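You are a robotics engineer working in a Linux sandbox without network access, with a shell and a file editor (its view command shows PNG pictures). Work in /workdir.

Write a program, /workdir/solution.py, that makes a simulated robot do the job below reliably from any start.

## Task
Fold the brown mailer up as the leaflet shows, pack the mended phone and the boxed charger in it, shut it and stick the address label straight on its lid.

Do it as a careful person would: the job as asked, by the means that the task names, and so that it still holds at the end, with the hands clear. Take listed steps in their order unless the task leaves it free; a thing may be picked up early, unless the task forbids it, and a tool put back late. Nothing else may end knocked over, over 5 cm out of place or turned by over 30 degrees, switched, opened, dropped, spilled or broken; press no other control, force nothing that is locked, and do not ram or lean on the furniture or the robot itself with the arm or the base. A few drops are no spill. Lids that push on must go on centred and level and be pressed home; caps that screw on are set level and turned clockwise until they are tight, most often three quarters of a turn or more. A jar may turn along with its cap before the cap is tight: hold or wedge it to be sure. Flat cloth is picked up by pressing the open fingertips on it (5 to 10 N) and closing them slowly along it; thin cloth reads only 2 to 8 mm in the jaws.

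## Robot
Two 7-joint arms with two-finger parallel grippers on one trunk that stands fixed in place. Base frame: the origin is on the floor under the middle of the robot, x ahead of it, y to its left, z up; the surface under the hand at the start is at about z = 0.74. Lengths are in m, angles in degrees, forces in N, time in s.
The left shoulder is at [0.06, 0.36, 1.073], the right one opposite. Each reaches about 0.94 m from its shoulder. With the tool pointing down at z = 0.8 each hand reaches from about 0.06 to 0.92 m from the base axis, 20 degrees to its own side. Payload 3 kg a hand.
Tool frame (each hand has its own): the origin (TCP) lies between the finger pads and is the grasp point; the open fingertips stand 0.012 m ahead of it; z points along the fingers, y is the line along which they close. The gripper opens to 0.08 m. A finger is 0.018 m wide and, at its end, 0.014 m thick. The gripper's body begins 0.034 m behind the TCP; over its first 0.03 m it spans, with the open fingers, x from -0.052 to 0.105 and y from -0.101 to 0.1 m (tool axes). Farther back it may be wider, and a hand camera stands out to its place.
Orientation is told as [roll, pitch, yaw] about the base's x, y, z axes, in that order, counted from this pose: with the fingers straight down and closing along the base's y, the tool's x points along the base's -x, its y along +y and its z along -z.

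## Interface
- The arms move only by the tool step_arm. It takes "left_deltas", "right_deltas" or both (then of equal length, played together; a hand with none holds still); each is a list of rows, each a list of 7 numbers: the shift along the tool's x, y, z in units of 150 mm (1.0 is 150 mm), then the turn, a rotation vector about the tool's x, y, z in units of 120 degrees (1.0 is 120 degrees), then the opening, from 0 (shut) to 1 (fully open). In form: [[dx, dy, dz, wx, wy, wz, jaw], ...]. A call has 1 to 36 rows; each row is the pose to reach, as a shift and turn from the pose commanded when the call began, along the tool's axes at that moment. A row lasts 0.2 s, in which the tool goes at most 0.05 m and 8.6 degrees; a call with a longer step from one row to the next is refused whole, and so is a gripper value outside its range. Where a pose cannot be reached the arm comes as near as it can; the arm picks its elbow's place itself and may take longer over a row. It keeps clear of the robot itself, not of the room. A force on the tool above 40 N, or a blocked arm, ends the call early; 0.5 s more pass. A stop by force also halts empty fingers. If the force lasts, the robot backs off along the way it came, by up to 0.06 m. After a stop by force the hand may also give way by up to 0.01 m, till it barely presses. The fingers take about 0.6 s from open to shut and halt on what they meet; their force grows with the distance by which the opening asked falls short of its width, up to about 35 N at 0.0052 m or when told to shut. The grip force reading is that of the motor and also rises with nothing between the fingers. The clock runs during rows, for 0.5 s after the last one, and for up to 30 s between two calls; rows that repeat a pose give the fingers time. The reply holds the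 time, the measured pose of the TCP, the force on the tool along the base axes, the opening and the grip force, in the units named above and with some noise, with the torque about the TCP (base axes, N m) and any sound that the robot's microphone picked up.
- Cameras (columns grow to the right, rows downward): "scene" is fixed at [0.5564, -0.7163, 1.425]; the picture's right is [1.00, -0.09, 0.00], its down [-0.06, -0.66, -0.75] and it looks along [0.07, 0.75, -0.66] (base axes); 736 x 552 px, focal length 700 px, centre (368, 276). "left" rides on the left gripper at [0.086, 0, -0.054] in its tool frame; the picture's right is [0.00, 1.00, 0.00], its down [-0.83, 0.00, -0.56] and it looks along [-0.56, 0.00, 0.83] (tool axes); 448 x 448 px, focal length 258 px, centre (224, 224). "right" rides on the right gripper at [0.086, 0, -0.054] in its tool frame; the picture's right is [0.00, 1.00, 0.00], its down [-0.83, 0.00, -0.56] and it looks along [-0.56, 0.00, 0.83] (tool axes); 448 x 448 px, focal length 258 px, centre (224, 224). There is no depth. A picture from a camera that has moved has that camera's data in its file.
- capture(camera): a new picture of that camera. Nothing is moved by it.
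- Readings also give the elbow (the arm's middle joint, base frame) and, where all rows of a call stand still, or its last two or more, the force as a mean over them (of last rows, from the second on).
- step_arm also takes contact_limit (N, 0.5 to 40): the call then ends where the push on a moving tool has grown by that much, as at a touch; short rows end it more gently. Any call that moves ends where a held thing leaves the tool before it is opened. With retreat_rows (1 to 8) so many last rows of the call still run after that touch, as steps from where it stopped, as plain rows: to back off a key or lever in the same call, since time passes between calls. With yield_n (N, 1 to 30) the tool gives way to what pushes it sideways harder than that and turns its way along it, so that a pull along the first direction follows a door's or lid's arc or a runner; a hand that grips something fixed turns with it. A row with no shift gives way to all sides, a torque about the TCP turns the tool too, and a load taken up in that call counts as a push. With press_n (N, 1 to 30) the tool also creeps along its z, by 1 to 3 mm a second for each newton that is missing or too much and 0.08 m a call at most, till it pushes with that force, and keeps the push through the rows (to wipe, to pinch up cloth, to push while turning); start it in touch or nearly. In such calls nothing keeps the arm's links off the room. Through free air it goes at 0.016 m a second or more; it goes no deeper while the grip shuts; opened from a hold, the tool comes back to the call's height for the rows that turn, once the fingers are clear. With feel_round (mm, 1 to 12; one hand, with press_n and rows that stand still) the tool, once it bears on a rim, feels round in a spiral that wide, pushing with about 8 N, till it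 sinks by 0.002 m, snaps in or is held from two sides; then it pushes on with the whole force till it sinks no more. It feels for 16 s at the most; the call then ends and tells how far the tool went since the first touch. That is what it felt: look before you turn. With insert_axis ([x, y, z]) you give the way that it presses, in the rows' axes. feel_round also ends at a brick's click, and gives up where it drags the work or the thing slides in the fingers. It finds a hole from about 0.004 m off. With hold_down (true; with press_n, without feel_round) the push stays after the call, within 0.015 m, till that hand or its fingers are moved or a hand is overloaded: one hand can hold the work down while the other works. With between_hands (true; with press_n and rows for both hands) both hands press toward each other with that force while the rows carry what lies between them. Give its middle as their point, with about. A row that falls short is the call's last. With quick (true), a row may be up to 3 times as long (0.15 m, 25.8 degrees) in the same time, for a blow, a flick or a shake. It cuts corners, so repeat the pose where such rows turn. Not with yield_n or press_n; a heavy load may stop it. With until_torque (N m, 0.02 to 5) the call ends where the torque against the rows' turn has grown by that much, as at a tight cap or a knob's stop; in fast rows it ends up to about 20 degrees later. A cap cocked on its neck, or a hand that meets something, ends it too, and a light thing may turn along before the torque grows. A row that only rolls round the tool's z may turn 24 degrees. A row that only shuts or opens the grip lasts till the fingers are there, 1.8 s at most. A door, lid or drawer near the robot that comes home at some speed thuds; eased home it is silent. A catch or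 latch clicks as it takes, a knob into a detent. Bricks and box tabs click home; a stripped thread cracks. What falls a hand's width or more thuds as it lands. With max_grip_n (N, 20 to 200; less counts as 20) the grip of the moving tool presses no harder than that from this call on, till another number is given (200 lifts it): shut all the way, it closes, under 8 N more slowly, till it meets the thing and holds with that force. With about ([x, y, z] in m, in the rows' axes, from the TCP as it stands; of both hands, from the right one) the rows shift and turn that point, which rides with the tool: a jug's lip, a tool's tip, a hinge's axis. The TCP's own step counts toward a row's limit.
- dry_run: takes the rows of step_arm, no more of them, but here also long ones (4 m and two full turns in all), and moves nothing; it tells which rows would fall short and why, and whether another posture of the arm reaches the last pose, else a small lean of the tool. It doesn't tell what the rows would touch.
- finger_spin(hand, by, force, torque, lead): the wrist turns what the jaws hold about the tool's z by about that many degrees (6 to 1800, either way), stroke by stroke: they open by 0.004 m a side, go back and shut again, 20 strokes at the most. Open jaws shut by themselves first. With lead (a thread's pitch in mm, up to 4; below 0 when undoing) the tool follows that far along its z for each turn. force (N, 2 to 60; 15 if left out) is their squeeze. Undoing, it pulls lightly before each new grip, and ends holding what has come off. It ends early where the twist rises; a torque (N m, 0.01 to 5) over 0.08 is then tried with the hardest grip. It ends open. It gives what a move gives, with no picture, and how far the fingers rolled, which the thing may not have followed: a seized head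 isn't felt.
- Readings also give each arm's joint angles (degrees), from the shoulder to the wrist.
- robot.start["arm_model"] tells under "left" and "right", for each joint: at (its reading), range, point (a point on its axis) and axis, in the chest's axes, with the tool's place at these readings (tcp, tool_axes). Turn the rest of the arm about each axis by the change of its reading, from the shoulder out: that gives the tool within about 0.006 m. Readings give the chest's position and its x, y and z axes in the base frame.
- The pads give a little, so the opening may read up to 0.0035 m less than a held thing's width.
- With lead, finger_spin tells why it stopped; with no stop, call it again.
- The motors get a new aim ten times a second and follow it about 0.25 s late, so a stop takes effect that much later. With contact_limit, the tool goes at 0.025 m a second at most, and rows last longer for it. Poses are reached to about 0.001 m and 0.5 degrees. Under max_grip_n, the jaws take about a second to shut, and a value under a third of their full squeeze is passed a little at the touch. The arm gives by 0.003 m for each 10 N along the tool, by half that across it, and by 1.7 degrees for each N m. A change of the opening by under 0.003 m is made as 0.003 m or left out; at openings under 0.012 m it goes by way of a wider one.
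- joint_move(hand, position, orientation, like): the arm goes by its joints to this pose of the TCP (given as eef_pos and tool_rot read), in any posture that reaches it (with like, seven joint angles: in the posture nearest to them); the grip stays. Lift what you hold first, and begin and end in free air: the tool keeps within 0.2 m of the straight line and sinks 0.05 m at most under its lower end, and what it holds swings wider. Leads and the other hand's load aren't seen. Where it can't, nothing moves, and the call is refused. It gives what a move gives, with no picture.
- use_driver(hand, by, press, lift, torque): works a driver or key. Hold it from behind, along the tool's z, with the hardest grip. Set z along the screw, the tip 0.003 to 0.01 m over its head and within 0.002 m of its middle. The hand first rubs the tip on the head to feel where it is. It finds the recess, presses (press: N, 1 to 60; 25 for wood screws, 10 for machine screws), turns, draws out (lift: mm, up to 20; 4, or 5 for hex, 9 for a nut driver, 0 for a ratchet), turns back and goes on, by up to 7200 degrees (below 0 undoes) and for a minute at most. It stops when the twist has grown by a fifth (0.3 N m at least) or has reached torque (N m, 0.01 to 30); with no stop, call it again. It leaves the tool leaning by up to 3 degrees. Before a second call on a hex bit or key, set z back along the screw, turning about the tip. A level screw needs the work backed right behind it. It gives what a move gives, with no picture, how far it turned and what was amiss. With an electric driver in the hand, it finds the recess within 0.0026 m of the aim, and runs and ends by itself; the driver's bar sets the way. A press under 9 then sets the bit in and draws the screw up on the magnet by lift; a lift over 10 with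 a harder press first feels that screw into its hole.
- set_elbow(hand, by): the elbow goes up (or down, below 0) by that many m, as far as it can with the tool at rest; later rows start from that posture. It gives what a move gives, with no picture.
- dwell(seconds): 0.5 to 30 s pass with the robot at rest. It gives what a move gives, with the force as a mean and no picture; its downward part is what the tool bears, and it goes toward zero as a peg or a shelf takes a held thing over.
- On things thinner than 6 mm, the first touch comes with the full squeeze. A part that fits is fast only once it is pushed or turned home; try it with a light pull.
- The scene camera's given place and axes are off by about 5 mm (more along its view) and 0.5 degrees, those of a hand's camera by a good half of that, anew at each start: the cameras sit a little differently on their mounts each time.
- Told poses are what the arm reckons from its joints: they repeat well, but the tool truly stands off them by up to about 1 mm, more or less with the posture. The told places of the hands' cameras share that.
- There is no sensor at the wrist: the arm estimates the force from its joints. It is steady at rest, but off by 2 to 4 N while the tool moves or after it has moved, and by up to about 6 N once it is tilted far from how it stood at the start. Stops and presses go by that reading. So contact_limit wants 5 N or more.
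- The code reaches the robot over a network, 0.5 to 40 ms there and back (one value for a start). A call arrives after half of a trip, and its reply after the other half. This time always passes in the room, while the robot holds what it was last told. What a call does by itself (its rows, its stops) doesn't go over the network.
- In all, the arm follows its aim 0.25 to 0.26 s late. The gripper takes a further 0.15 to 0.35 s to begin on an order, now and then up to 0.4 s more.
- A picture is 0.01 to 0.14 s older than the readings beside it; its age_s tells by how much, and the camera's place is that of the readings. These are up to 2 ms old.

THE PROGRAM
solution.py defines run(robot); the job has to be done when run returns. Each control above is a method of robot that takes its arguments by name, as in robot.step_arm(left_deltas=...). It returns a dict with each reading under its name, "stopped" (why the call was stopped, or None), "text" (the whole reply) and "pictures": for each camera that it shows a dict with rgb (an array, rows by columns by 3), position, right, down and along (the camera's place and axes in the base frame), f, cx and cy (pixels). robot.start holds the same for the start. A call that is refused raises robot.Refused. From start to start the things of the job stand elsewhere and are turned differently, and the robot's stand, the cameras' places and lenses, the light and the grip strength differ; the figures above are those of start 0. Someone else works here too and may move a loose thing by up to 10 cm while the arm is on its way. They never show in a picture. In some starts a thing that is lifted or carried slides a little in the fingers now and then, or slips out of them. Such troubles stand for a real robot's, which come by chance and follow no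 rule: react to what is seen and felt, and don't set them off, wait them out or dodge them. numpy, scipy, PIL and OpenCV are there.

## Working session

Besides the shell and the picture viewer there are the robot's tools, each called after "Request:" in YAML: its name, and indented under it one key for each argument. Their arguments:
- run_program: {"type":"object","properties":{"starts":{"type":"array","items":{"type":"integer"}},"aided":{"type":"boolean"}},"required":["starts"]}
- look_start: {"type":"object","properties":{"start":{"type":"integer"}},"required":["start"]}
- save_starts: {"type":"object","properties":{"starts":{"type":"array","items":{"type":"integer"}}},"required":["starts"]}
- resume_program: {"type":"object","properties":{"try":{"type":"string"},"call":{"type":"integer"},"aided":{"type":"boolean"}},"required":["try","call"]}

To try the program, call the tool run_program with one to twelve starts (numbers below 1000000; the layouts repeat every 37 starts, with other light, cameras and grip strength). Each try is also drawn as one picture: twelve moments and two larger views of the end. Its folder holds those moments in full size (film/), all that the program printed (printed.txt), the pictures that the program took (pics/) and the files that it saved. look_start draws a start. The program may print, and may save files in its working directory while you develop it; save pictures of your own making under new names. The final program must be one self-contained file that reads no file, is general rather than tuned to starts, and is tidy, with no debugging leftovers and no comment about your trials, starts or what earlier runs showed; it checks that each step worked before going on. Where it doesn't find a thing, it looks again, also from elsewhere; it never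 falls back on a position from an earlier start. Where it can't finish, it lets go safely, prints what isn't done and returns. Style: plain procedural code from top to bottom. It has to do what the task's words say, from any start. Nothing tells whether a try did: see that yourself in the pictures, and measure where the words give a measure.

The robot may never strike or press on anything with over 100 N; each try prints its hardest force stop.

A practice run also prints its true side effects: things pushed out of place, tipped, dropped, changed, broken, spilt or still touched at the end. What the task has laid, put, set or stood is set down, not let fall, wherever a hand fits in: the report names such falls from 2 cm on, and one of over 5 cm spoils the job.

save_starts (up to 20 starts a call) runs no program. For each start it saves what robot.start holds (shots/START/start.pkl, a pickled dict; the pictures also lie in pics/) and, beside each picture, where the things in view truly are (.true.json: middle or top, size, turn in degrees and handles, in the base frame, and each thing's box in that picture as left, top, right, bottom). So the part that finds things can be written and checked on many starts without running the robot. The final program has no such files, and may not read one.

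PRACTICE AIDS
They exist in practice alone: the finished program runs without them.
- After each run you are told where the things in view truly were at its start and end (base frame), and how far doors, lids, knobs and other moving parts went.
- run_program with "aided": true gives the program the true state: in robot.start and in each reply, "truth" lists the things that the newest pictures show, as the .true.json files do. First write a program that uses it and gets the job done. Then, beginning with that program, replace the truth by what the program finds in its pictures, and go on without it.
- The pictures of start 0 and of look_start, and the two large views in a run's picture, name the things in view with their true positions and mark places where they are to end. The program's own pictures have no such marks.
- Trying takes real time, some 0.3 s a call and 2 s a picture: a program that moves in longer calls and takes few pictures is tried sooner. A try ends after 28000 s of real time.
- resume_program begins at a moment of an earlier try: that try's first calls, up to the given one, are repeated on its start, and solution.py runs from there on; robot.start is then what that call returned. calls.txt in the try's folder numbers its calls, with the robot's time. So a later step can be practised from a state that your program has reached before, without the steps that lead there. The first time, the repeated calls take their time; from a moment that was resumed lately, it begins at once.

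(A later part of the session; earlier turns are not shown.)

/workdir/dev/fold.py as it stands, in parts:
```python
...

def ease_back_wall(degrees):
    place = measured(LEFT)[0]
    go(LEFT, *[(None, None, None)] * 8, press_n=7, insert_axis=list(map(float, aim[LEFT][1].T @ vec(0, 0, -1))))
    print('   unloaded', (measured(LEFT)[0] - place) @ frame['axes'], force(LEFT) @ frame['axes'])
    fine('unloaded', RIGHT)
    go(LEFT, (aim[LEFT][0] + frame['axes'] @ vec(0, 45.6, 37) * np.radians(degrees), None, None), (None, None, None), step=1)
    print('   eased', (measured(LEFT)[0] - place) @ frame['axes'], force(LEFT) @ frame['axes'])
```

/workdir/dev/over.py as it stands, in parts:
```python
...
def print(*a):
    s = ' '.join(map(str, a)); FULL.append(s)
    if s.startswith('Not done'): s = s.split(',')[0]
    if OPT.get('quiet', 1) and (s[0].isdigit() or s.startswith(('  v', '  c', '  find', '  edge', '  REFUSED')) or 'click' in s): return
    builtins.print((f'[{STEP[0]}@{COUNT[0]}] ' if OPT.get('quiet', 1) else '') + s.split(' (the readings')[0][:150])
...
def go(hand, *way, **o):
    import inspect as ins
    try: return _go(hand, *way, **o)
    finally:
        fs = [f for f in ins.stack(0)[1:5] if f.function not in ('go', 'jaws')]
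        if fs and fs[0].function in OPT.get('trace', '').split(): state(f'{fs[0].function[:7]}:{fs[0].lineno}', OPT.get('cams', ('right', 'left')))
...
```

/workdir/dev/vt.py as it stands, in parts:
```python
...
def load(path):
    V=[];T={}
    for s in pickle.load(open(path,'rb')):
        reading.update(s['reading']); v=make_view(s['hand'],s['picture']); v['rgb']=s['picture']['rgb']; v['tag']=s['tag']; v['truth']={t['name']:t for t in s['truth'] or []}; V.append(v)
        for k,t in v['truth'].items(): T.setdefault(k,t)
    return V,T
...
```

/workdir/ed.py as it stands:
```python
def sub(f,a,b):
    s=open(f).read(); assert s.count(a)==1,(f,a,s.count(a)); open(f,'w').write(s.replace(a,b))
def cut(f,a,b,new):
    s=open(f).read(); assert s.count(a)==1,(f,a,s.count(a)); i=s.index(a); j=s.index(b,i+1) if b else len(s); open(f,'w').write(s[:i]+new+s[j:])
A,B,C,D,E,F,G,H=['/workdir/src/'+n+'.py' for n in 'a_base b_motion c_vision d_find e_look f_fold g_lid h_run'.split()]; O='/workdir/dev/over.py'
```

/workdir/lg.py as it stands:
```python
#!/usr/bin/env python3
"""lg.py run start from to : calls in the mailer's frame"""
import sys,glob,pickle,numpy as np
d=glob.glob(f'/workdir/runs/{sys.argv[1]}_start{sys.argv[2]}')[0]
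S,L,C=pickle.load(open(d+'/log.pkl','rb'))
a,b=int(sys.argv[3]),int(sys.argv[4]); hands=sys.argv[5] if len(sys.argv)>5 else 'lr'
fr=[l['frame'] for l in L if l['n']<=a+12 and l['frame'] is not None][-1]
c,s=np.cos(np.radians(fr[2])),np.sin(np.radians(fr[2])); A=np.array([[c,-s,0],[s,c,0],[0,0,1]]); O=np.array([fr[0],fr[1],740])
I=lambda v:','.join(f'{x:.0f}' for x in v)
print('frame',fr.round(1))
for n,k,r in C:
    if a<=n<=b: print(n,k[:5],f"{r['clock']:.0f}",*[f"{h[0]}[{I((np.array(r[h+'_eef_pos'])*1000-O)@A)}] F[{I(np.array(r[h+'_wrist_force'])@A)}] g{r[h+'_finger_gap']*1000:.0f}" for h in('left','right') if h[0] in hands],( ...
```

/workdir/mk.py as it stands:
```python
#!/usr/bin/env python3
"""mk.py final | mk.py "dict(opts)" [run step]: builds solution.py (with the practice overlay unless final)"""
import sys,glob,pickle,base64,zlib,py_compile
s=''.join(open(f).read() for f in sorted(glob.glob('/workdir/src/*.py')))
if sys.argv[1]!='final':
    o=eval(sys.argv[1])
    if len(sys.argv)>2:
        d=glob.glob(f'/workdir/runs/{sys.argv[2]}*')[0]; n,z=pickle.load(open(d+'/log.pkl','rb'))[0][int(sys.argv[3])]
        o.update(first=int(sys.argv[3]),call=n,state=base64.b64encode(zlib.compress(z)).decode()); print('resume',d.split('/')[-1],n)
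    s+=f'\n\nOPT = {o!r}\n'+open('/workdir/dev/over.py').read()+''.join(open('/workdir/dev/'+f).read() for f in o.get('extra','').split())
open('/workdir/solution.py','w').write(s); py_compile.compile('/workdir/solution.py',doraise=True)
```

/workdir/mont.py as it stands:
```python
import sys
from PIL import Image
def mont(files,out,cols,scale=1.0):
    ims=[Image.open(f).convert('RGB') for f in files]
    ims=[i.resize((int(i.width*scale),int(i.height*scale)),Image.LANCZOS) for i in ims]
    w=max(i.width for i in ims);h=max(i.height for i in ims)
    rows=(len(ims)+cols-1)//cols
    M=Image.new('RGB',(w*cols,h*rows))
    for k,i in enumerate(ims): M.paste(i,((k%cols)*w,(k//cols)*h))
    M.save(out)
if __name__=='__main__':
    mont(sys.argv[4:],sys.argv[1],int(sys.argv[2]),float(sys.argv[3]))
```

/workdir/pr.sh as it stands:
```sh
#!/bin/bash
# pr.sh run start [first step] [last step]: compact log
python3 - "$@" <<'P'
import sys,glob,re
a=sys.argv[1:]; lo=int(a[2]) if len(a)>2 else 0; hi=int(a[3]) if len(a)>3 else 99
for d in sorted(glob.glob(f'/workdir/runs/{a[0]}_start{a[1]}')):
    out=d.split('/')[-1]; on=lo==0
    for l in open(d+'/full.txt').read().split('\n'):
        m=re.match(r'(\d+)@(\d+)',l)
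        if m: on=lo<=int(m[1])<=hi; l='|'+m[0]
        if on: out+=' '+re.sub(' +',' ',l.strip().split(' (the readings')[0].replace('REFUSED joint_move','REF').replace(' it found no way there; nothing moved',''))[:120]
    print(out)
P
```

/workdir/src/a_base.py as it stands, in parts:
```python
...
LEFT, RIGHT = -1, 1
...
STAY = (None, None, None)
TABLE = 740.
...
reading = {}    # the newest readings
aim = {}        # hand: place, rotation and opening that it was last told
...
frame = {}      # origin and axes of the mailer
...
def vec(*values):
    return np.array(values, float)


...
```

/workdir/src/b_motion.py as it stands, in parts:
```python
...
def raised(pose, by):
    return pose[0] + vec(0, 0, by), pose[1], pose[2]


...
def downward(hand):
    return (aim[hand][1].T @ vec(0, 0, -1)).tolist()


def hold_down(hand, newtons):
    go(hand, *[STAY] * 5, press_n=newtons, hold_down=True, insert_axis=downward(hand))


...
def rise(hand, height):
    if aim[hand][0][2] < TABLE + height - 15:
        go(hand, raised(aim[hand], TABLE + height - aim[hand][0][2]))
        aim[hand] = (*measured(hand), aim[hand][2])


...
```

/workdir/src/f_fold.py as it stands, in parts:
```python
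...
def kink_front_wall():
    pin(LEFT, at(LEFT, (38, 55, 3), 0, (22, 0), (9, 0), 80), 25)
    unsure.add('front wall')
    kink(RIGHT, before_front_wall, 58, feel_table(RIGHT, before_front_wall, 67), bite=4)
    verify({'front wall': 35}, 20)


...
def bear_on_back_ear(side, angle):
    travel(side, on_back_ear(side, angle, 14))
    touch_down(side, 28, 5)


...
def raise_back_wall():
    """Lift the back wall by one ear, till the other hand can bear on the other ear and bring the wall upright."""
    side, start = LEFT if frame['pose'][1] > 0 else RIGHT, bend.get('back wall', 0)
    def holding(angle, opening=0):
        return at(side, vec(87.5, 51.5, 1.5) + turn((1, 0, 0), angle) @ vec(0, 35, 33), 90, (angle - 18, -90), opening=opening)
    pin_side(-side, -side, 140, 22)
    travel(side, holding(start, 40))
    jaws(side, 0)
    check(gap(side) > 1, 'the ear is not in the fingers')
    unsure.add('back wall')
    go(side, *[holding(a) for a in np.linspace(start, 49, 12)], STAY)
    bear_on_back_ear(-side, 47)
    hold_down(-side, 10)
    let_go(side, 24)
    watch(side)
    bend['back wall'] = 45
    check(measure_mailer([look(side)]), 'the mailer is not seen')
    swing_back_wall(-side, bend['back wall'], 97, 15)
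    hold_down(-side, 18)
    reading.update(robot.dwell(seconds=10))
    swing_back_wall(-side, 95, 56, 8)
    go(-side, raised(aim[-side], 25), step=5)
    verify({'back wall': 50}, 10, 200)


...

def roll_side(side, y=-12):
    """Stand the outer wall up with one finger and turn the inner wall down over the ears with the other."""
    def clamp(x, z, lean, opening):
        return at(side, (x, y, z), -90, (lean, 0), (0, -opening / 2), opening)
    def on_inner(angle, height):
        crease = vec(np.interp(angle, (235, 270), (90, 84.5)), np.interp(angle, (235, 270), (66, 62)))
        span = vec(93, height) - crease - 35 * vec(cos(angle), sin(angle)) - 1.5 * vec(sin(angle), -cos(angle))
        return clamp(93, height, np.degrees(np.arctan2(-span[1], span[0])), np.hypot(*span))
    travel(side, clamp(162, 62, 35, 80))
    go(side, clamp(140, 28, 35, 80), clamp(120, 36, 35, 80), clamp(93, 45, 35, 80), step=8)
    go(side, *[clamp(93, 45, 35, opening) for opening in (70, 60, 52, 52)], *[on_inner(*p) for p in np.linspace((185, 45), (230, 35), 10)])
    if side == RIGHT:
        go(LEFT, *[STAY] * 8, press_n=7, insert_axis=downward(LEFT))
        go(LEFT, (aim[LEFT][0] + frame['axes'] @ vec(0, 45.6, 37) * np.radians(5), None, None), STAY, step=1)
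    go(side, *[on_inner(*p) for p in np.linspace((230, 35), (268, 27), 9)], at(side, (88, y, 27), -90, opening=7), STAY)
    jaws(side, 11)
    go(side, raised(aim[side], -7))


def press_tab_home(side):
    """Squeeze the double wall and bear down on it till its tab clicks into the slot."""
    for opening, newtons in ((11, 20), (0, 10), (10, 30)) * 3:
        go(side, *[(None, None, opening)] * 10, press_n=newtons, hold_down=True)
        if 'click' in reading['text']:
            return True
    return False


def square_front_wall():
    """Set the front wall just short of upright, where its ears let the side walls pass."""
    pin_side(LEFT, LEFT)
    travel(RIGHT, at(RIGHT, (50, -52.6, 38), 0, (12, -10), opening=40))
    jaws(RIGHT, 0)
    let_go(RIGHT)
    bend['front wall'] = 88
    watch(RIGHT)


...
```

```bash
cd /workdir && for s in 2 7 11 19 28; do ./pr.sh 061 $s 9 9 | cut -c1-700; done; ./lg.py 061 2 201 236; ./lg.py 061 19 188 226
```

```text
061_start2 |9@201 c ERR[2.2 1.2 0.2] tilt15 bwa=15(-1) v ERR[ 6.2 59.2 -12.8] LOST tilt17 lbea=24(89) v ERR[ 6.2 59.2 -12.8] LOST tilt17 Could not raise the back wall: the mailer is not seen v ERR[ 6.2 59.2 -12.8] LOST tilt17 lbea=24(89) v ERR[-1.9 -1.2 -0. ] tilt17 v ERR[-1.9 -1.1 0. ] tilt17 lbea=24(89) c lbea=24(89) Could not raise the back wall: the hand met nothing v ERR[-2.4 -0.7 -0.2] tilt16 lbea=44(89) c lbea=44(89) Could not raise the back wall: the hand met nothing T rbea=90 lbea=44 rfea=94 bwa=46 Not done: raise the back wall, fold the right inner wall, raise the right outer wall, lock the right side, fold the left real 797 s
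061_start7 |9@201 c ERR[-0.7 1.6 0.4] c ERR[0.9 2. 0.2] tilt16 bwa=15(-1) v ERR[ 3.9 -37. 30.2] LOST tilt17 rbea=68(93) v ERR[ 3.9 -37. 30.2] LOST tilt17 Could not raise the back wall: the mailer is not seen v ERR[ 3.9 -37. 30.2] LOST tilt17 rbea=68(93) v ERR[ 3.9 -37. 30.2] LOST tilt17 Could not raise the back wall: the mailer is not seen v ERR[ 3.9 -37. 30.2] LOST tilt17 rbea=68(93) v ERR[ 3.9 -37. 30.2] LOST tilt17 Could not raise the back wall: the mailer is not seen T lfea=94 fwa=84 lbea=88 rfea=94 Not done: raise the back wall, fold the right inner wall, raise the right outer wall, lock the right side, fold the left real 693 s
061_start11 |9@231 c ERR[ 2. -0.8 0.3] tilt15 bwa=15(-1) v ERR[-1. 48.2 -8.7] LOST tilt16 lbea=24(90) v ERR[-1. 48.2 -8.7] LOST tilt16 Could not raise the back wall: the mailer is not seen v ERR[-1. 48.2 -8.7] LOST tilt16 lbea=24(90) v ERR[-1. 48.2 -8.7] LOST tilt16 Could not raise the back wall: the mailer is not seen T rfea=93 fwa=85 rbea=88 Not done: raise the back wall, fold the right inner wall, raise the right outer wall, lock the right side, fold the left real 702 s
061_start19 |9@188 c ERR[ 4.8 3.5 -0.7] tilt16 bwa=16(-2) v ERR[ 6.8 20.5 -16.7] LOST tilt18 lbea=25(90) v ERR[-0.3 2. -0.7] tilt18 v tilt18 lbea=25(90) Could not raise the back wall: back wall rests at 18 degrees v tilt18 lbea=25(90) c ERR[ 0.6 1.6 -0.3] lbea=25(90) Could not raise the back wall: the hand met nothing v ERR[-1.5 0.1 -0.6] tilt18 lbea=43(90) c ERR[ 1.3 2.5 -0.8] lbea=43(90) Could not raise the back wall: the hand met nothing T rbea=90 lbea=44 rfea=93 bwa=47 Not done: raise the back wall, fold the right inner wall, raise the right outer wall, lock the right side, fold the left real 762 s
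061_start28 |9@214 STOP@224 l tcp[-87,44,60] F[1,-2,-3] q[-29,48,54,125,-109,42,-74] STOP@224 r tcp[137,-0,18] F[1,-0,0] q[-49,71,61,125,-77,36,-29] Could not raise the back wall: stopped in row 2 (right hand): the force on the tool passed its limit at 40 N v tilt16 c bwa=17 STOP@250 l tcp[-88,44,60] F[0,-0,-2] q[-29,48,55,126,-110,42,-73] STOP@250 r tcp[136,4,18] F[-0,1,1] q[-48,71,61,125,-76,36,-30] Could not raise the back wall: stopped in row 2 (right hand): the force on the tool passed its limit at 40 N v ERR[-4.8 -0. 0.1] tilt26 c bwa=26 c bwa=47
frame [497.2 -21.  270.7]
202 joint 332 l[-136,-1,160] F[2,-2,3] g80 r[139,-13,292] F[-0,1,-1] g80 
203 step_ 334 l[-136,0,24] F[2,-2,2] g72 r[139,-13,292] F[0,-1,-2] g80 
204 step_ 337 l[-136,0,18] F[0,-3,2] g72 r[139,-13,292] F[0,-1,-2] g80 stopped in row 10 (left hand):
205 step_ 338 l[-137,0,18] F[-1,-4,24] g72 r[139,-13,292] F[0,-1,-2] g80 
207 joint 342 l[-137,0,18] F[0,-4,21] g72 r[88,90,160] F[0,-1,-1] g80 
208 step_ 344 l[-137,0,18] F[-0,-3,21] g72 r[87,90,46] F[-1,0,-0] g40 
209 step_ 346 l[-137,0,18] F[-0,-4,21] g72 r[87,90,46] F[-1,-1,0] g3 
210 step_ 349 l[-136,0,18] F[0,-3,21] g72 r[88,44,60] F[1,4,0] g3 
211 step_ 350 l[-137,-0,151] F[1,-2,1] g72 r[87,44,61] F[-2,-1,0] g3 
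212 joint 353 l[-134,61,160] F[-1,-1,-1] g72 r[87,44,61] F[-2,-1,-0] g3 
213 step_ 356 l[-134,59,89] F[0,-0,1] g80 r[87,44,61] F[-2,-1,0] g3 
214 step_ 359 l[-134,60,75] F[-2,-0,3] g80 r[87,44,60] F[-1,-1,-1] g3 stopped in row 16 (left hand):
215 step_ 361 l[-134,60,74] F[-1,-1,10] g80 r[87,44,60] F[-1,-1,-1] g3 
216 step_ 362 l[-134,60,65] F[0,-1,5] g80 r[87,44,60] F[-1,-1,0] g23 
217 step_ 363 l[-134,60,63] F[-0,-1,9] g80 r[87,45,110] F[-2,0,-2] g23 
218 step_ 364 l[-134,60,63] F[0,-1,10] g80 r[87,45,160] F[-2,-1,-1] g23 
219 joint 367 l[-134,60,62] F[-0,-1,10] g80 r[139,-14,292] F[-0,1,-2] g23 
220 step_ 368 l[-134,60,62] F[-0,-1,10] g80 r[138,-14,292] F[-2,0,-1] g80 
222 step_ 373 l[-131,-17,16] F[-4,14,29] g80 r[138,-14,292] F[-1,-0,-2] g80 
223 step_ 374 l[-131,-18,17] F[-3,10,18] g80 r[138,-14,292] F[-1,-0,-2] g80 
224 dwell 385 l[-131,-19,17] F[-4,7,18] g80 r[138,-14,292] F[-2,-0,-1] g80 
225 step_ 388 l[-132,8,18] F[0,-5,5] g80 r[138,-14,292] F[-1,-2,-1] g80 
226 step_ 390 l[-133,10,40] F[1,-2,1] g80 r[138,-14,292] F[-1,-2,-1] g80 
227 step_ 391 l[-131,10,198] F[0,-3,1] g80 r[138,-14,292] F[-1,0,-1] g80 
228 joint 394 l[-139,-31,292] F[-0,-1,1] g80 r[138,-14,292] F[-1,-0,-1] g80 
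229 joint 395 l[-138,-30,292] F[-0,-1,1] g80 r[139,-33,292] F[-2,-0,-1] g80 
232 joint 399 l[-330,97,382] F[-0,-1,0] g80 r[139,-33,292] F[-0,-2,-1] g80 
233 joint 401 l[-329,97,382] F[-0,-2,-1] g80 r[290,90,382] F[-2,-1,-2] g80 
236 step_ 405 l[-329,97,382] F[-0,-2,-1] g80 r[290,90,427] F[-3,-0,-3] g80 
frame [ 498.8 -108.8  277.8]
189 joint 310 l[-136,-0,160] F[-0,0,1] g80 r[131,-31,292] F[-0,1,-1] g80 
190 step_ 312 l[-136,-0,24] F[1,1,2] g72 r[131,-31,292] F[-0,0,-0] g80 
191 step_ 315 l[-137,-0,18] F[1,1,2] g72 r[131,-31,292] F[-1,0,-0] g80 stopped in row 10 (left hand):
192 step_ 316 l[-136,0,17] F[-3,-1,24] g72 r[131,-31,292] F[-1,0,-0] g80 
194 joint 320 l[-136,0,17] F[-2,-0,21] g72 r[88,90,161] F[0,2,1] g80 
195 step_ 323 l[-136,0,17] F[-2,-0,21] g72 r[87,90,46] F[-2,1,0] g40 
196 step_ 324 l[-136,0,17] F[-2,-1,22] g72 r[88,90,46] F[1,1,0] g2 
197 step_ 327 l[-136,0,17] F[-1,0,21] g72 r[88,44,60] F[5,5,2] g2 
198 step_ 329 l[-137,0,152] F[1,1,2] g72 r[86,43,60] F[4,0,2] g2 
199 joint 332 l[-134,59,160] F[0,-3,1] g72 r[86,43,60] F[3,1,2] g2 
200 step_ 334 l[-134,60,88] F[-1,-2,3] g80 r[86,43,60] F[3,0,4] g2 
201 step_ 338 l[-133,60,74] F[-0,-2,3] g80 r[86,43,60] F[2,1,1] g2 stopped in row 19 (left hand):
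202 step_ 340 l[-133,60,72] F[-0,-2,11] g80 r[86,43,60] F[2,0,-0] g2 
203 step_ 341 l[-134,61,64] F[0,-1,5] g80 r[86,43,60] F[2,1,0] g24 
204 step_ 342 l[-133,61,63] F[0,1,8] g80 r[87,43,110] F[1,0,-2] g24 
205 step_ 343 l[-134,61,62] F[-0,1,9] g80 r[87,43,160] F[2,1,-0] g24 
206 joint 346 l[-134,61,62] F[-0,-0,9] g80 r[133,-31,292] F[-0,0,0] g24 
207 step_ 347 l[-134,61,62] F[-0,-0,9] g80 r[132,-31,292] F[0,0,-1] g79 
209 step_ 352 l[-133,-22,21] F[0,-2,5] g80 r[132,-31,292] F[-0,0,-1] g79 
210 step_ 354 l[-133,-23,18] F[-4,-2,17] g79 r[132,-31,292] F[-0,1,-1] g79 
211 dwell 364 l[-133,-22,17] F[-2,-3,18] g80 r[132,-31,292] F[-1,0,-1] g79 
212 step_ 368 l[-136,16,18] F[1,-5,7] g80 r[132,-31,292] F[-2,0,-2] g79 
213 step_ 370 l[-136,17,40] F[1,-1,1] g80 r[132,-31,292] F[-2,1,-2] g79 
214 step_ 371 l[-136,18,197] F[1,-2,1] g80 r[132,-31,292] F[-0,1,-1] g79 
215 joint 374 l[-145,-10,292] F[1,1,1] g80 r[132,-31,292] F[-0,1,-1] g79 
216 joint 375 l[-145,-10,292] F[1,1,1] g80 r[132,-48,292] F[0,2,0] g79 
219 joint 379 l[-403,147,382] F[-0,-1,1] g80 r[131,-48,292] F[0,2,-0] g79 
220 joint 380 l[-402,147,382] F[-1,-2,2] g80 r[212,63,382] F[-1,1,-1] g79 
223 joint 384 l[-135,-22,292] F[0,0,0] g80 r[212,63,382] F[-0,2,-0] g79 
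224 joint 386 l[-135,-22,292] F[0,0,1] g80 r[140,-60,292] F[-1,1,-1] g79 
```

```bash
cd /workdir && ./lg.py 061 28 214 228; sed -n 218,226p runs/061_start28/calls.txt | cut -c1-400; ./lg.py 061 11 128 142; sed -n 136,140p runs/061_start11/calls.txt | cut -c1-400; python3 - <<'E'
import pickle
S,L,C=pickle.load(open('/workdir/runs/061_start28/log.pkl','rb'))
for n,k,r in C:
    if n in (218,223,224): print(n,r['text'][:900]); print()
E
```

```text
frame [535.3  13.7 271. ]
215 joint 364 l[-138,-9,293] F[1,-1,-2] g80 r[136,-0,160] F[-0,0,-0] g80 
216 step_ 366 l[-138,-9,293] F[1,-2,-1] g80 r[137,-0,23] F[-1,1,-1] g72 
217 step_ 369 l[-138,-9,293] F[1,-2,-1] g80 r[137,0,18] F[-1,1,-0] g72 stopped in row 10 (right hand)
218 step_ 370 l[-138,-10,293] F[1,-2,-1] g80 r[137,0,17] F[3,-4,24] g72 
220 joint 374 l[-88,90,160] F[2,-1,1] g80 r[137,0,17] F[2,-3,21] g72 
221 step_ 376 l[-87,90,47] F[1,-2,1] g40 r[137,0,17] F[2,-3,21] g72 
222 step_ 378 l[-87,90,46] F[1,-3,2] g2 r[137,0,17] F[2,-3,21] g72 
223 step_ 381 l[-87,44,61] F[-2,3,-2] g2 r[137,0,17] F[2,-2,21] g72 
224 step_ 382 l[-87,44,60] F[1,-2,-3] g2 r[137,-0,18] F[1,-0,0] g72 stopped in row 2 (right hand):
228 step_ 385 l[-87,44,60] F[2,-2,-1] g2 r[137,0,63] F[-0,0,-2] g72 
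218 370.2 s step_arm
219 370.2 s capture
220 374.1 s joint_move
221 376.4 s step_arm
222 377.7 s step_arm
223 380.9 s step_arm
224 381.6 s step_arm
225 381.7 s capture
226 381.7 s capture
frame [639.1 -31.7 270.3]
128 joint 241 l[-34,55,160] F[-0,-0,2] g80 r[139,-13,292] F[2,-1,-1] g80 
129 step_ 243 l[-35,54,23] F[-0,-0,2] g80 r[139,-13,292] F[2,-1,-1] g80 
130 step_ 246 l[-34,55,19] F[-1,1,3] g80 r[139,-13,292] F[2,-1,-1] g80 stopped in row 10 (left hand):
131 step_ 247 l[-34,54,18] F[-2,-7,25] g80 r[138,-14,293] F[2,-1,-1] g80 
133 joint 249 l[-34,54,18] F[-3,-6,25] g80 r[30,-132,160] F[2,1,-1] g80 
134 step_ 251 l[-34,55,18] F[-2,-7,25] g80 r[29,-132,20] F[2,0,-2] g0 
135 step_ 254 l[-34,55,18] F[-2,-7,25] g80 r[29,-132,12] F[2,0,-2] g0 stopped in row 12 (right hand)
136 step_ 254 l[-34,55,18] F[-2,-7,25] g80 r[30,-131,16] F[2,0,-1] g0 
137 step_ 255 l[-34,55,18] F[-2,-6,25] g80 r[30,-130,16] F[2,0,-1] g0 
138 step_ 256 l[-34,55,18] F[-2,-7,25] g80 r[30,-128,13] F[1,1,-1] g0 
139 step_ 258 l[-35,56,18] F[0,1,3] g79 r[30,-121,13] F[1,1,-1] g0 stopped in row 4 (left hand): 
136 254.5 s step_arm
137 255.2 s step_arm
138 256.2 s step_arm
139 257.7 s step_arm
140 257.7 s capture
218 clock: 370.2
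left_eef_pos: [0.523, 0.1519, 1.033]
left_tool_rot: [-0.2, -3.5, -58.1]
left_wrist_force: [-1.7, -1.2, -1.3]
left_mean force: [-1.63, -1.25, -1.26]
left_ft_torque: [0.14, -0.15, -0.03]
left_finger_gap: 0.0799
left_finger_force: 0.0
left_joint angles: [-67.3, 46.8, 101.3, 128.1, -48.5, 68.4, 0.2]
left_elbow: [0.219, 0.5311, 1.3009]
right_eef_pos: [0.5378, -0.1233, 0.7574]
right_tool_rot: [0.0, -22.0, 91.0]
right_wrist_force: [-3.6, -2.8, 23.5]
right_mean force: [-2.95, -2.44, 19.22]
right_still pressing with: 22
right_ft_torque: [-0.19, 0.29, 0.24]
right_finger_gap: 0.0719
right_finger_force: 0.1
right_joint angles: [-48.8, 71.1, 60.7, 125.1, -77.6, 35.4, -28.5]
right_elbow: [0.3199, -0.5469, 1.1371]
right joints allow a turn about the tool's z of: [240.0, -180.0]
chest position: [-0.0006, 0.0, 1.0729]
chest axes: [[1.0, 0.0, 0.0005], [0.0, 1.0, 0.0], [-0.0005, 0.0, 1.0]]

223 clock: 380.9
left_eef_pos: [0.5778, 0.102, 0.8006]
left_tool_rot: [-0.1, 30.9, -178.6]
left_wrist_force: [2.9, 2.2, -2.3]
left_ft_torque: [0.26, -0.18, 0.02]
left_finger_gap: 0.0023
left_finger_force: 30.9
left_joint angles: [-28.4, 47.7, 54.3, 124.9, -109.7, 42.1, -72.9]
left_elbow: [0.326, 0.4279, 1.25]
right_eef_pos: [0.5381, -0.1229, 0.7574]
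right_tool_rot: [0.0, -22.0, 91.3]
right_wrist_force: [-2.4, -1.7, 20.9]
right_still pressing with: 22
right_ft_torque: [-0.16, 0.27, 0.39]
right_finger_gap: 0.0719
right_finger_force: 0.1
right_joint angles: [-48.7, 71.2, 60.7, 125.1, -77.5, 35.5, -28.9]
right_elbow: [0.3199, -0.5469, 1.1371]
left joints allow a turn about the tool's z of: [140.0, -210.0]
chest position: [-0.0005, 0.0001, 1.0729]
chest axes: [[1.0, 0.0, 0.0004], [0.0, 1.0, -0.0001], [-0.0004, 0.0001, 1.0]]

224 clock: 381.6
left_eef_pos: [0.5772, 0.1013, 0.8002]
left_tool_rot: [0.0, 30.3, -178.7]
left_wrist_force: [-2.2, -1.0, -3.4]
left_ft_torque: [0.28, -0.17, 0.03]
left_finger_gap: 0.0023
left_finger_force: 31.1
left_joint angles: [-28.6, 47.8, 54.4, 124.9, -109.0, 41.8, -73.7]
left_elbow: [0.3261, 0.429, 1.2501]
right_eef_pos: [0.5377, -0.1233, 0.7581]
right_tool_rot: [0.1, -22.0, 91.3]
right_wrist_force: [0.0, -1.2, 0.4]
right_ft_torque: [0.22, 0.07, 0.03]
right_finger_gap: 0.0719
right_finger_force: 0.1
right_joint angles: [-48.8, 71.0, 60.8, 125.2, -77.2, 35.6, -29.0]
right_elbow: [0.3199, -0.5472, 1.138]
right joints allow a turn about the tool's z of: [240.0, -180.0]
chest position: [0.0, -0.0001, 1.0731]
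chest axes: [[1.0, 0.0, -0.0001], [0.0, 1.0, 0.0], [0.0001, 0.0, 1.0]]
stops so far: 1, the hardest at 40 N
stopped in row 2 (right hand): the force on the tool passed its limit at 40
```

```bash
cd /workdir && python3 - <<'E'
import pickle,numpy as np
for s in (2,7,19,28):
  S,L,C=pickle.load(open(f'/workdir/runs/061_start{s}/log.pkl','rb'))
  for l in L:
    if l['step'] in (9,12) and l['truth']:
      T={t['name']:t for t in l['truth']}; m=T.get('brown mailer')
      print(s,l['n'],l['cam'][0],m and (m['centre'],m['yaw'],m['tilt']),{k[13:]:round(t['now']) for k,t in T.items() if 'back' in k})
      if s!=28 and l['n']>S[9][0]+17: break
E
```

```text
2 206 r ([0.498, -0.02, 0.741], -89.0, 0) {'left back ear': 88, 'back wall': 0, 'right back ear': 88}
2 221 r ([0.476, -0.027, 0.755], -83.0, 15) {'left back ear': 89, 'back wall': 15, 'right back ear': 88}
7 206 l ([0.593, 0.086, 0.741], -90.0, 0) {'right back ear': 88, 'back wall': 0, 'left back ear': 88}
7 221 l ([0.565, 0.097, 0.756], -99.0, 16) {'right back ear': 87, 'back wall': 15, 'left back ear': 88}
19 193 r ([0.498, -0.11, 0.741], -82.0, 0) {'left back ear': 87, 'back wall': 0, 'right back ear': 88}
19 208 r ([0.478, -0.117, 0.756], -75.0, 16) {'left back ear': 89, 'back wall': 16, 'right back ear': 88}
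28 219 l ([0.535, 0.014, 0.741], -89.0, 0) {'right back ear': 88, 'back wall': 0, 'left back ear': 88}
28 239 l ([0.536, 0.013, 0.756], -89.0, 16) {'left back ear': 88, 'right back ear': 88}
28 240 r ([0.536, 0.013, 0.756], -89.0, 16) {'left back ear': 88, 'right back ear': 88}
28 245 l ([0.533, 0.013, 0.741], -89.0, 0) {'right back ear': 88, 'back wall': 17, 'left back ear': 88}
28 265 l ([0.536, 0.013, 0.764], -88.0, 26) {'left back ear': 88, 'right back ear': 88}
28 266 r ([0.536, 0.013, 0.764], -88.0, 26) {'left back ear': 88, 'right back ear': 88}
28 271 l ([0.531, 0.012, 0.741], -87.0, 0) {'right back ear': 88, 'back wall': 26, 'left back ear': 88}
28 286 l ([0.53, 0.012, 0.742], -87.0, 0) {'right back ear': 89, 'back wall': 47, 'left back ear': 88}
28 295 l ([0.535, 0.012, 0.741], -86.0, 0) {'left back ear': 88, 'right back ear': 85}
28 296 r ([0.535, 0.012, 0.741], -86.0, 0) {'left back ear': 88, 'right back ear': 85}
28 353 r ([0.536, 0.017, 0.741], -87.0, 0) {'left back ear': 88, 'back wall': 48}
28 368 r ([0.536, 0.017, 0.741], -87.0, 0) {'left back ear': 89, 'back wall': 93}
28 387 s ([0.537, 0.014, 0.741], -87.0, 0) {'left back ear': 88, 'back wall': 85}
28 388 l ([0.537, 0.014, 0.741], -87.0, 0) {'left back ear': 88, 'back wall': 85}
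28 389 r ([0.537, 0.014, 0.741], -87.0, 0) {'left back ear': 88, 'back wall': 85}
```

```bash
cd /workdir && ./pr.sh 061 28 10 12; ./lg.py 061 28 349 389; python3 mont.py 2>&1 | head -5; ls runs/061_start28/pics | tail -14
```

```text
061_start28 |10@296 v ERR[-0.5 1.6 -0.1] rwto=12 riwa=92 |11@323 c ERR[ 0.2 2.3 -0.4] v rowa=47 |12@348 c ERR[ 0.1 2.1 -0.1] fwa=88 bwa=93 STOP@378 l tcp[-133,16,62] F[1,-1,-3] q[-45,52,64,134,-114,47,104] STOP@378 r tcp[89,-11,33] F[1,3,0] q[-30,59,60,119,-72,51,72] STOP@383 l tcp[-133,16,62] F[1,-0,2] q[-45,52,64,134,-114,47,104] STOP@383 r tcp[89,-10,31] F[-2,1,2] q[-29,59,60,119,-72,51,72] Could not lock the right side: stopped in row 3 (right hand): the force on the tool passed its limit at 40 N T rowa=90 riwa=122 rfea=90 rwto=46 lbea=88 lfea=94 fwa=89 bwa=85 Not done: lock the right side, fold the left inner wall, raise the left outer wall, lock the left side, fold the left wi real 992 s
frame [535.9  16.1 273.2]
349 joint 587 l[-122,1,159] F[1,0,-0] g80 r[135,-20,292] F[-0,1,-0] g80 
350 step_ 590 l[-123,-0,23] F[1,1,0] g72 r[135,-20,292] F[-0,1,-1] g80 
351 step_ 592 l[-122,-0,17] F[2,-1,2] g72 r[135,-20,292] F[-0,1,-1] g80 stopped in row 10 (left hand):
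352 step_ 594 l[-122,-0,17] F[-2,-4,24] g72 r[135,-20,292] F[-0,1,-1] g80 
354 joint 595 l[-122,-0,17] F[-1,-4,22] g72 r[51,-53,160] F[-0,1,-0] g80 
355 step_ 597 l[-122,-0,17] F[-2,-4,22] g72 r[51,-52,50] F[-1,1,-1] g40 
356 step_ 599 l[-122,-0,17] F[-2,-4,21] g72 r[51,-53,50] F[-0,-1,-1] g3 
357 step_ 600 l[-122,-0,17] F[-2,-4,22] g72 r[51,-53,50] F[-1,0,-0] g40 
358 step_ 601 l[-122,-0,17] F[-2,-3,22] g72 r[52,-53,100] F[-0,1,-1] g40 
359 step_ 602 l[-122,-0,17] F[-3,-3,21] g72 r[51,-54,160] F[0,1,-1] g40 
360 joint 603 l[-122,-0,17] F[-2,-4,25] g72 r[136,-21,292] F[-1,0,-1] g40 
361 step_ 604 l[-122,-0,17] F[-1,-4,21] g72 r[136,-19,292] F[-1,1,-1] g80 
362 step_ 606 l[-123,-0,152] F[4,0,-2] g72 r[136,-19,291] F[-1,1,-0] g80 
363 joint 609 l[-135,60,160] F[2,-3,-0] g72 r[136,-19,291] F[-0,2,-2] g80 
364 step_ 611 l[-135,60,88] F[2,-0,-2] g80 r[136,-19,292] F[-1,1,-1] g80 
365 step_ 615 l[-134,60,75] F[1,-0,-0] g80 r[136,-19,292] F[-1,1,-0] g80 stopped in row 17 (left hand):
366 step_ 619 l[-134,15,60] F[3,3,17] g80 r[136,-19,292] F[-0,2,-1] g80 
367 step_ 621 l[-134,15,59] F[3,3,18] g80 r[136,-19,292] F[-0,2,-0] g80 
369 joint 622 l[-135,14,59] F[4,3,17] g80 r[134,-12,160] F[-0,-0,-1] g80 
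370 step_ 624 l[-135,14,59] F[3,3,17] g80 r[134,-12,94] F[-0,2,-0] g80 
371 step_ 628 l[-135,15,59] F[1,2,18] g80 r[68,-12,78] F[9,-2,-1] g80 
372 step_ 631 l[-135,15,59] F[2,4,19] g80 r[80,-11,50] F[-0,1,2] g25 
373 step_ 633 l[-135,14,60] F[2,1,7] g80 r[80,-12,50] F[-0,1,1] g25 
374 step_ 635 l[-135,17,62] F[-1,-4,4] g80 r[80,-12,50] F[0,0,1] g25 
375 step_ 638 l[-135,17,62] F[-0,-3,4] g80 r[85,-12,41] F[-3,3,4] g11 
376 step_ 641 l[-135,17,62] F[1,-3,4] g80 r[85,-12,41] F[-0,1,-0] g12 
377 step_ 642 l[-135,17,62] F[1,-4,4] g80 r[86,-11,35] F[0,2,6] g12 
378 step_ 643 l[-135,17,62] F[1,-1,-3] g80 r[87,-11,33] F[1,3,0] g11 stopped in row 3 (right hand):
382 step_ 646 l[-135,17,62] F[1,-1,-4] g80 r[87,-11,32] F[3,0,11] g9 
383 step_ 647 l[-135,17,62] F[1,-0,2] g80 r[87,-10,31] F[-2,1,2] g19 stopped in row 3 (right hand):
Traceback (most recent call last):
  File "/workdir/mont.py", line 12, in <module>
    mont(sys.argv[4:],sys.argv[1],int(sys.argv[2]),float(sys.argv[3]))
                      ~~~~~~~~^^^
IndexError: list index out of range
423_right.json
423_right.png
426_scene.json
426_scene.png
427_left.json
427_left.png
428_right.json
428_right.png
429_scene.json
429_scene.png
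430_left.json
430_left.png
431_right.json
431_right.png
```

```bash
cd /workdir && ./lg.py 060 2 314 336; python3 mont.py view/a.png 3 1 runs/061_start28/pics/429_scene.png runs/061_start28/pics/430_left.png runs/061_start28/pics/431_right.png
```

```text
frame [499.1 -16.5 271.1]
314 joint 513 l[-133,69,160] F[0,-3,0] g72 r[139,-15,291] F[-1,-1,-2] g80 
315 step_ 516 l[-135,69,83] F[-0,-1,0] g80 r[139,-15,291] F[-1,-1,-1] g80 
316 step_ 519 l[-135,69,73] F[0,-3,2] g80 r[139,-15,291] F[-1,-1,-1] g80 stopped in row 13 (left hand):
317 step_ 522 l[-133,14,60] F[-2,-0,16] g80 r[139,-15,291] F[-1,-0,-0] g80 
318 step_ 524 l[-133,14,59] F[-3,-0,18] g80 r[139,-15,291] F[-1,-0,-0] g80 
320 joint 526 l[-133,14,59] F[-3,-1,17] g80 r[135,-13,160] F[1,3,1] g80 
321 step_ 528 l[-133,13,59] F[-2,-1,17] g80 r[136,-12,95] F[0,2,0] g80 
322 step_ 531 l[-133,14,59] F[-3,-1,18] g79 r[70,-12,78] F[9,-1,-0] g80 
323 step_ 534 l[-132,14,59] F[-2,2,18] g79 r[82,-12,49] F[-3,0,2] g27 
324 step_ 536 l[-133,13,60] F[-1,0,8] g80 r[82,-12,49] F[-2,0,1] g27 
325 step_ 538 l[-133,16,62] F[-2,-2,3] g80 r[82,-12,49] F[-3,1,1] g27 
326 step_ 541 l[-133,16,62] F[-2,-2,3] g80 r[87,-11,41] F[-6,-0,5] g13 
327 step_ 543 l[-133,16,62] F[-2,-2,4] g80 r[87,-12,41] F[-2,-0,-0] g13 
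328 step_ 543 l[-134,16,62] F[-3,-2,4] g80 r[87,-11,36] F[-2,-1,10] g13 
329 step_ 546 l[-134,16,62] F[-2,-2,3] g80 r[88,-12,30] F[1,-2,21] g13 
330 step_ 549 l[-134,16,62] F[-3,-2,3] g80 r[89,-11,30] F[3,-3,10] g9 
331 step_ 551 l[-134,16,62] F[-3,-2,3] g80 r[88,-11,28] F[6,-4,30] g11 
332 step_ 554 l[-134,16,62] F[-3,-2,3] g80 r[88,-11,29] F[2,-3,19] g12 
333 step_ 556 l[-134,16,62] F[-3,-2,3] g80 r[89,-11,29] F[3,-1,10] g9 
334 step_ 559 l[-134,16,62] F[-3,-2,3] g80 r[88,-11,26] F[3,-3,30] g11 
335 step_ 560 l[-134,16,62] F[-3,-2,3] g80 r[88,-11,26] F[3,-3,30] g30 
336 step_ 561 l[-134,16,62] F[-2,-3,3] g80 r[88,-12,65] F[1,-2,-2] g30 
```

View /workdir/view/a.png

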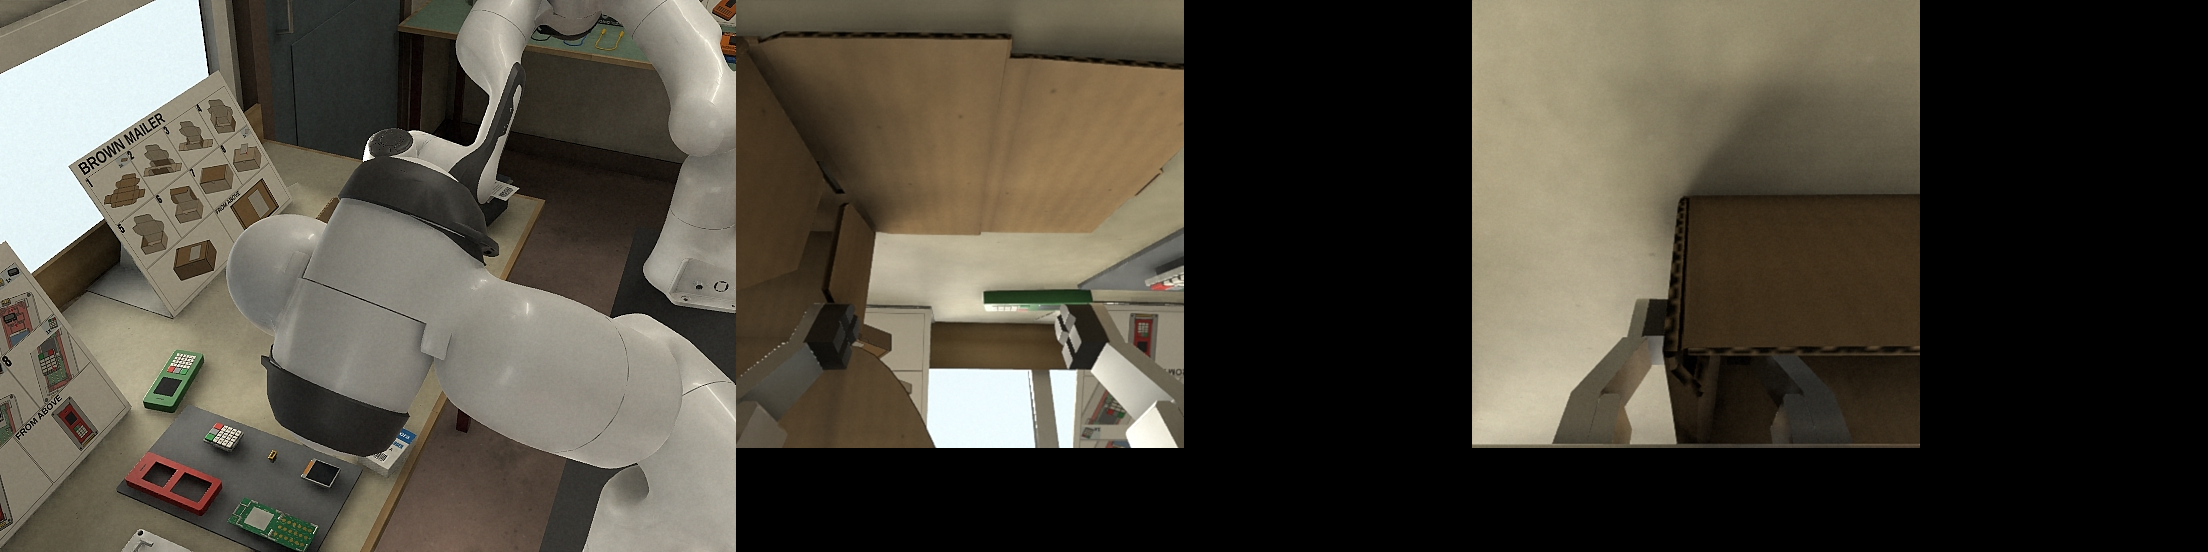

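```bash
cd /workdir
python3 - <<'E'
from ed import *
sub(F,"np.linspace(start, 49, 12)], STAY)\n    bear_on_back_ear(-side, 47)\n    hold_down(-side, 10)","np.linspace(start, 54, 12)], *[STAY] * 15)\n    bear_on_back_ear(-side, 54)\n    hold_down(-side, 18)")
sub(F,"bend['back wall'] = 45","bend['back wall'] = 50")
sub(F,"bend['back wall'], 97, 15)","bend['back wall'], 97, 16)")
sub(B,'''        go(hand, raised(aim[hand], TABLE + height - aim[hand][0][2]))
''','''        go(hand, *[raised(aim[hand], by) for by in (4, 12, TABLE + height - aim[hand][0][2])])
''')
sub(F,'''        go(LEFT, *[STAY] * 8, press_n=7, insert_axis=downward(LEFT))
        go(LEFT, (aim[LEFT][0] + frame['axes'] @ vec(0, 45.6, 37) * np.radians(5), None, None), STAY, step=1)
''','''        hold_down(LEFT, 9)
        ease_back_wall(3)
''')
sub(F,"def roll_side(",'''def ease_back_wall(degrees):
    """Let the back wall, on whose ear the left hand bears, lean back by that much."""
    to = aim[LEFT][0] + frame['axes'] @ vec(0, 45.6, 37) * np.radians(degrees)
    go(LEFT, (to, None, None), *[STAY] * 4, step=1, press_n=9, hold_down=True, insert_axis=downward(LEFT))


def roll_side(''')
cut(F,"def press_tab_home","def square_front_wall",'''def press_tab_home(side):
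    """Squeeze the double wall and bear down on it till its tab clicks into the slot.

    The first side passes the back wall only within a few degrees, so that wall is shifted between the tries.
    """
    for degrees in (2, 2, -5, 2, 2, 0):
        for opening, newtons in ((11, 12), (11, 20), (0, 10), (10, 20), (10, 30)):
            go(side, *[(None, None, opening)] * 8, press_n=newtons, hold_down=True)
            if 'click' in reading['text']:
                return True
        go(side, *[(None, None, 12)] * 6, press_n=3)
        if side == RIGHT:
            ease_back_wall(degrees)
    return False


''')
sub(F,"(50, -52.6, 38)","(50, -53.3, 38)")
sub(F,"(22, 0), (9, 0), 80), 25)","(22, 0), (9, 0), 80), 22)")
E
./mk.py "dict(strict=1,last=12,trace='roll_side press_tab_home ease_back_wall',show='bwa fwa rwto riwa rowa',cams=('scene','left','right'))" 061_start28 12
```

```text
resume 061_start28 348
```

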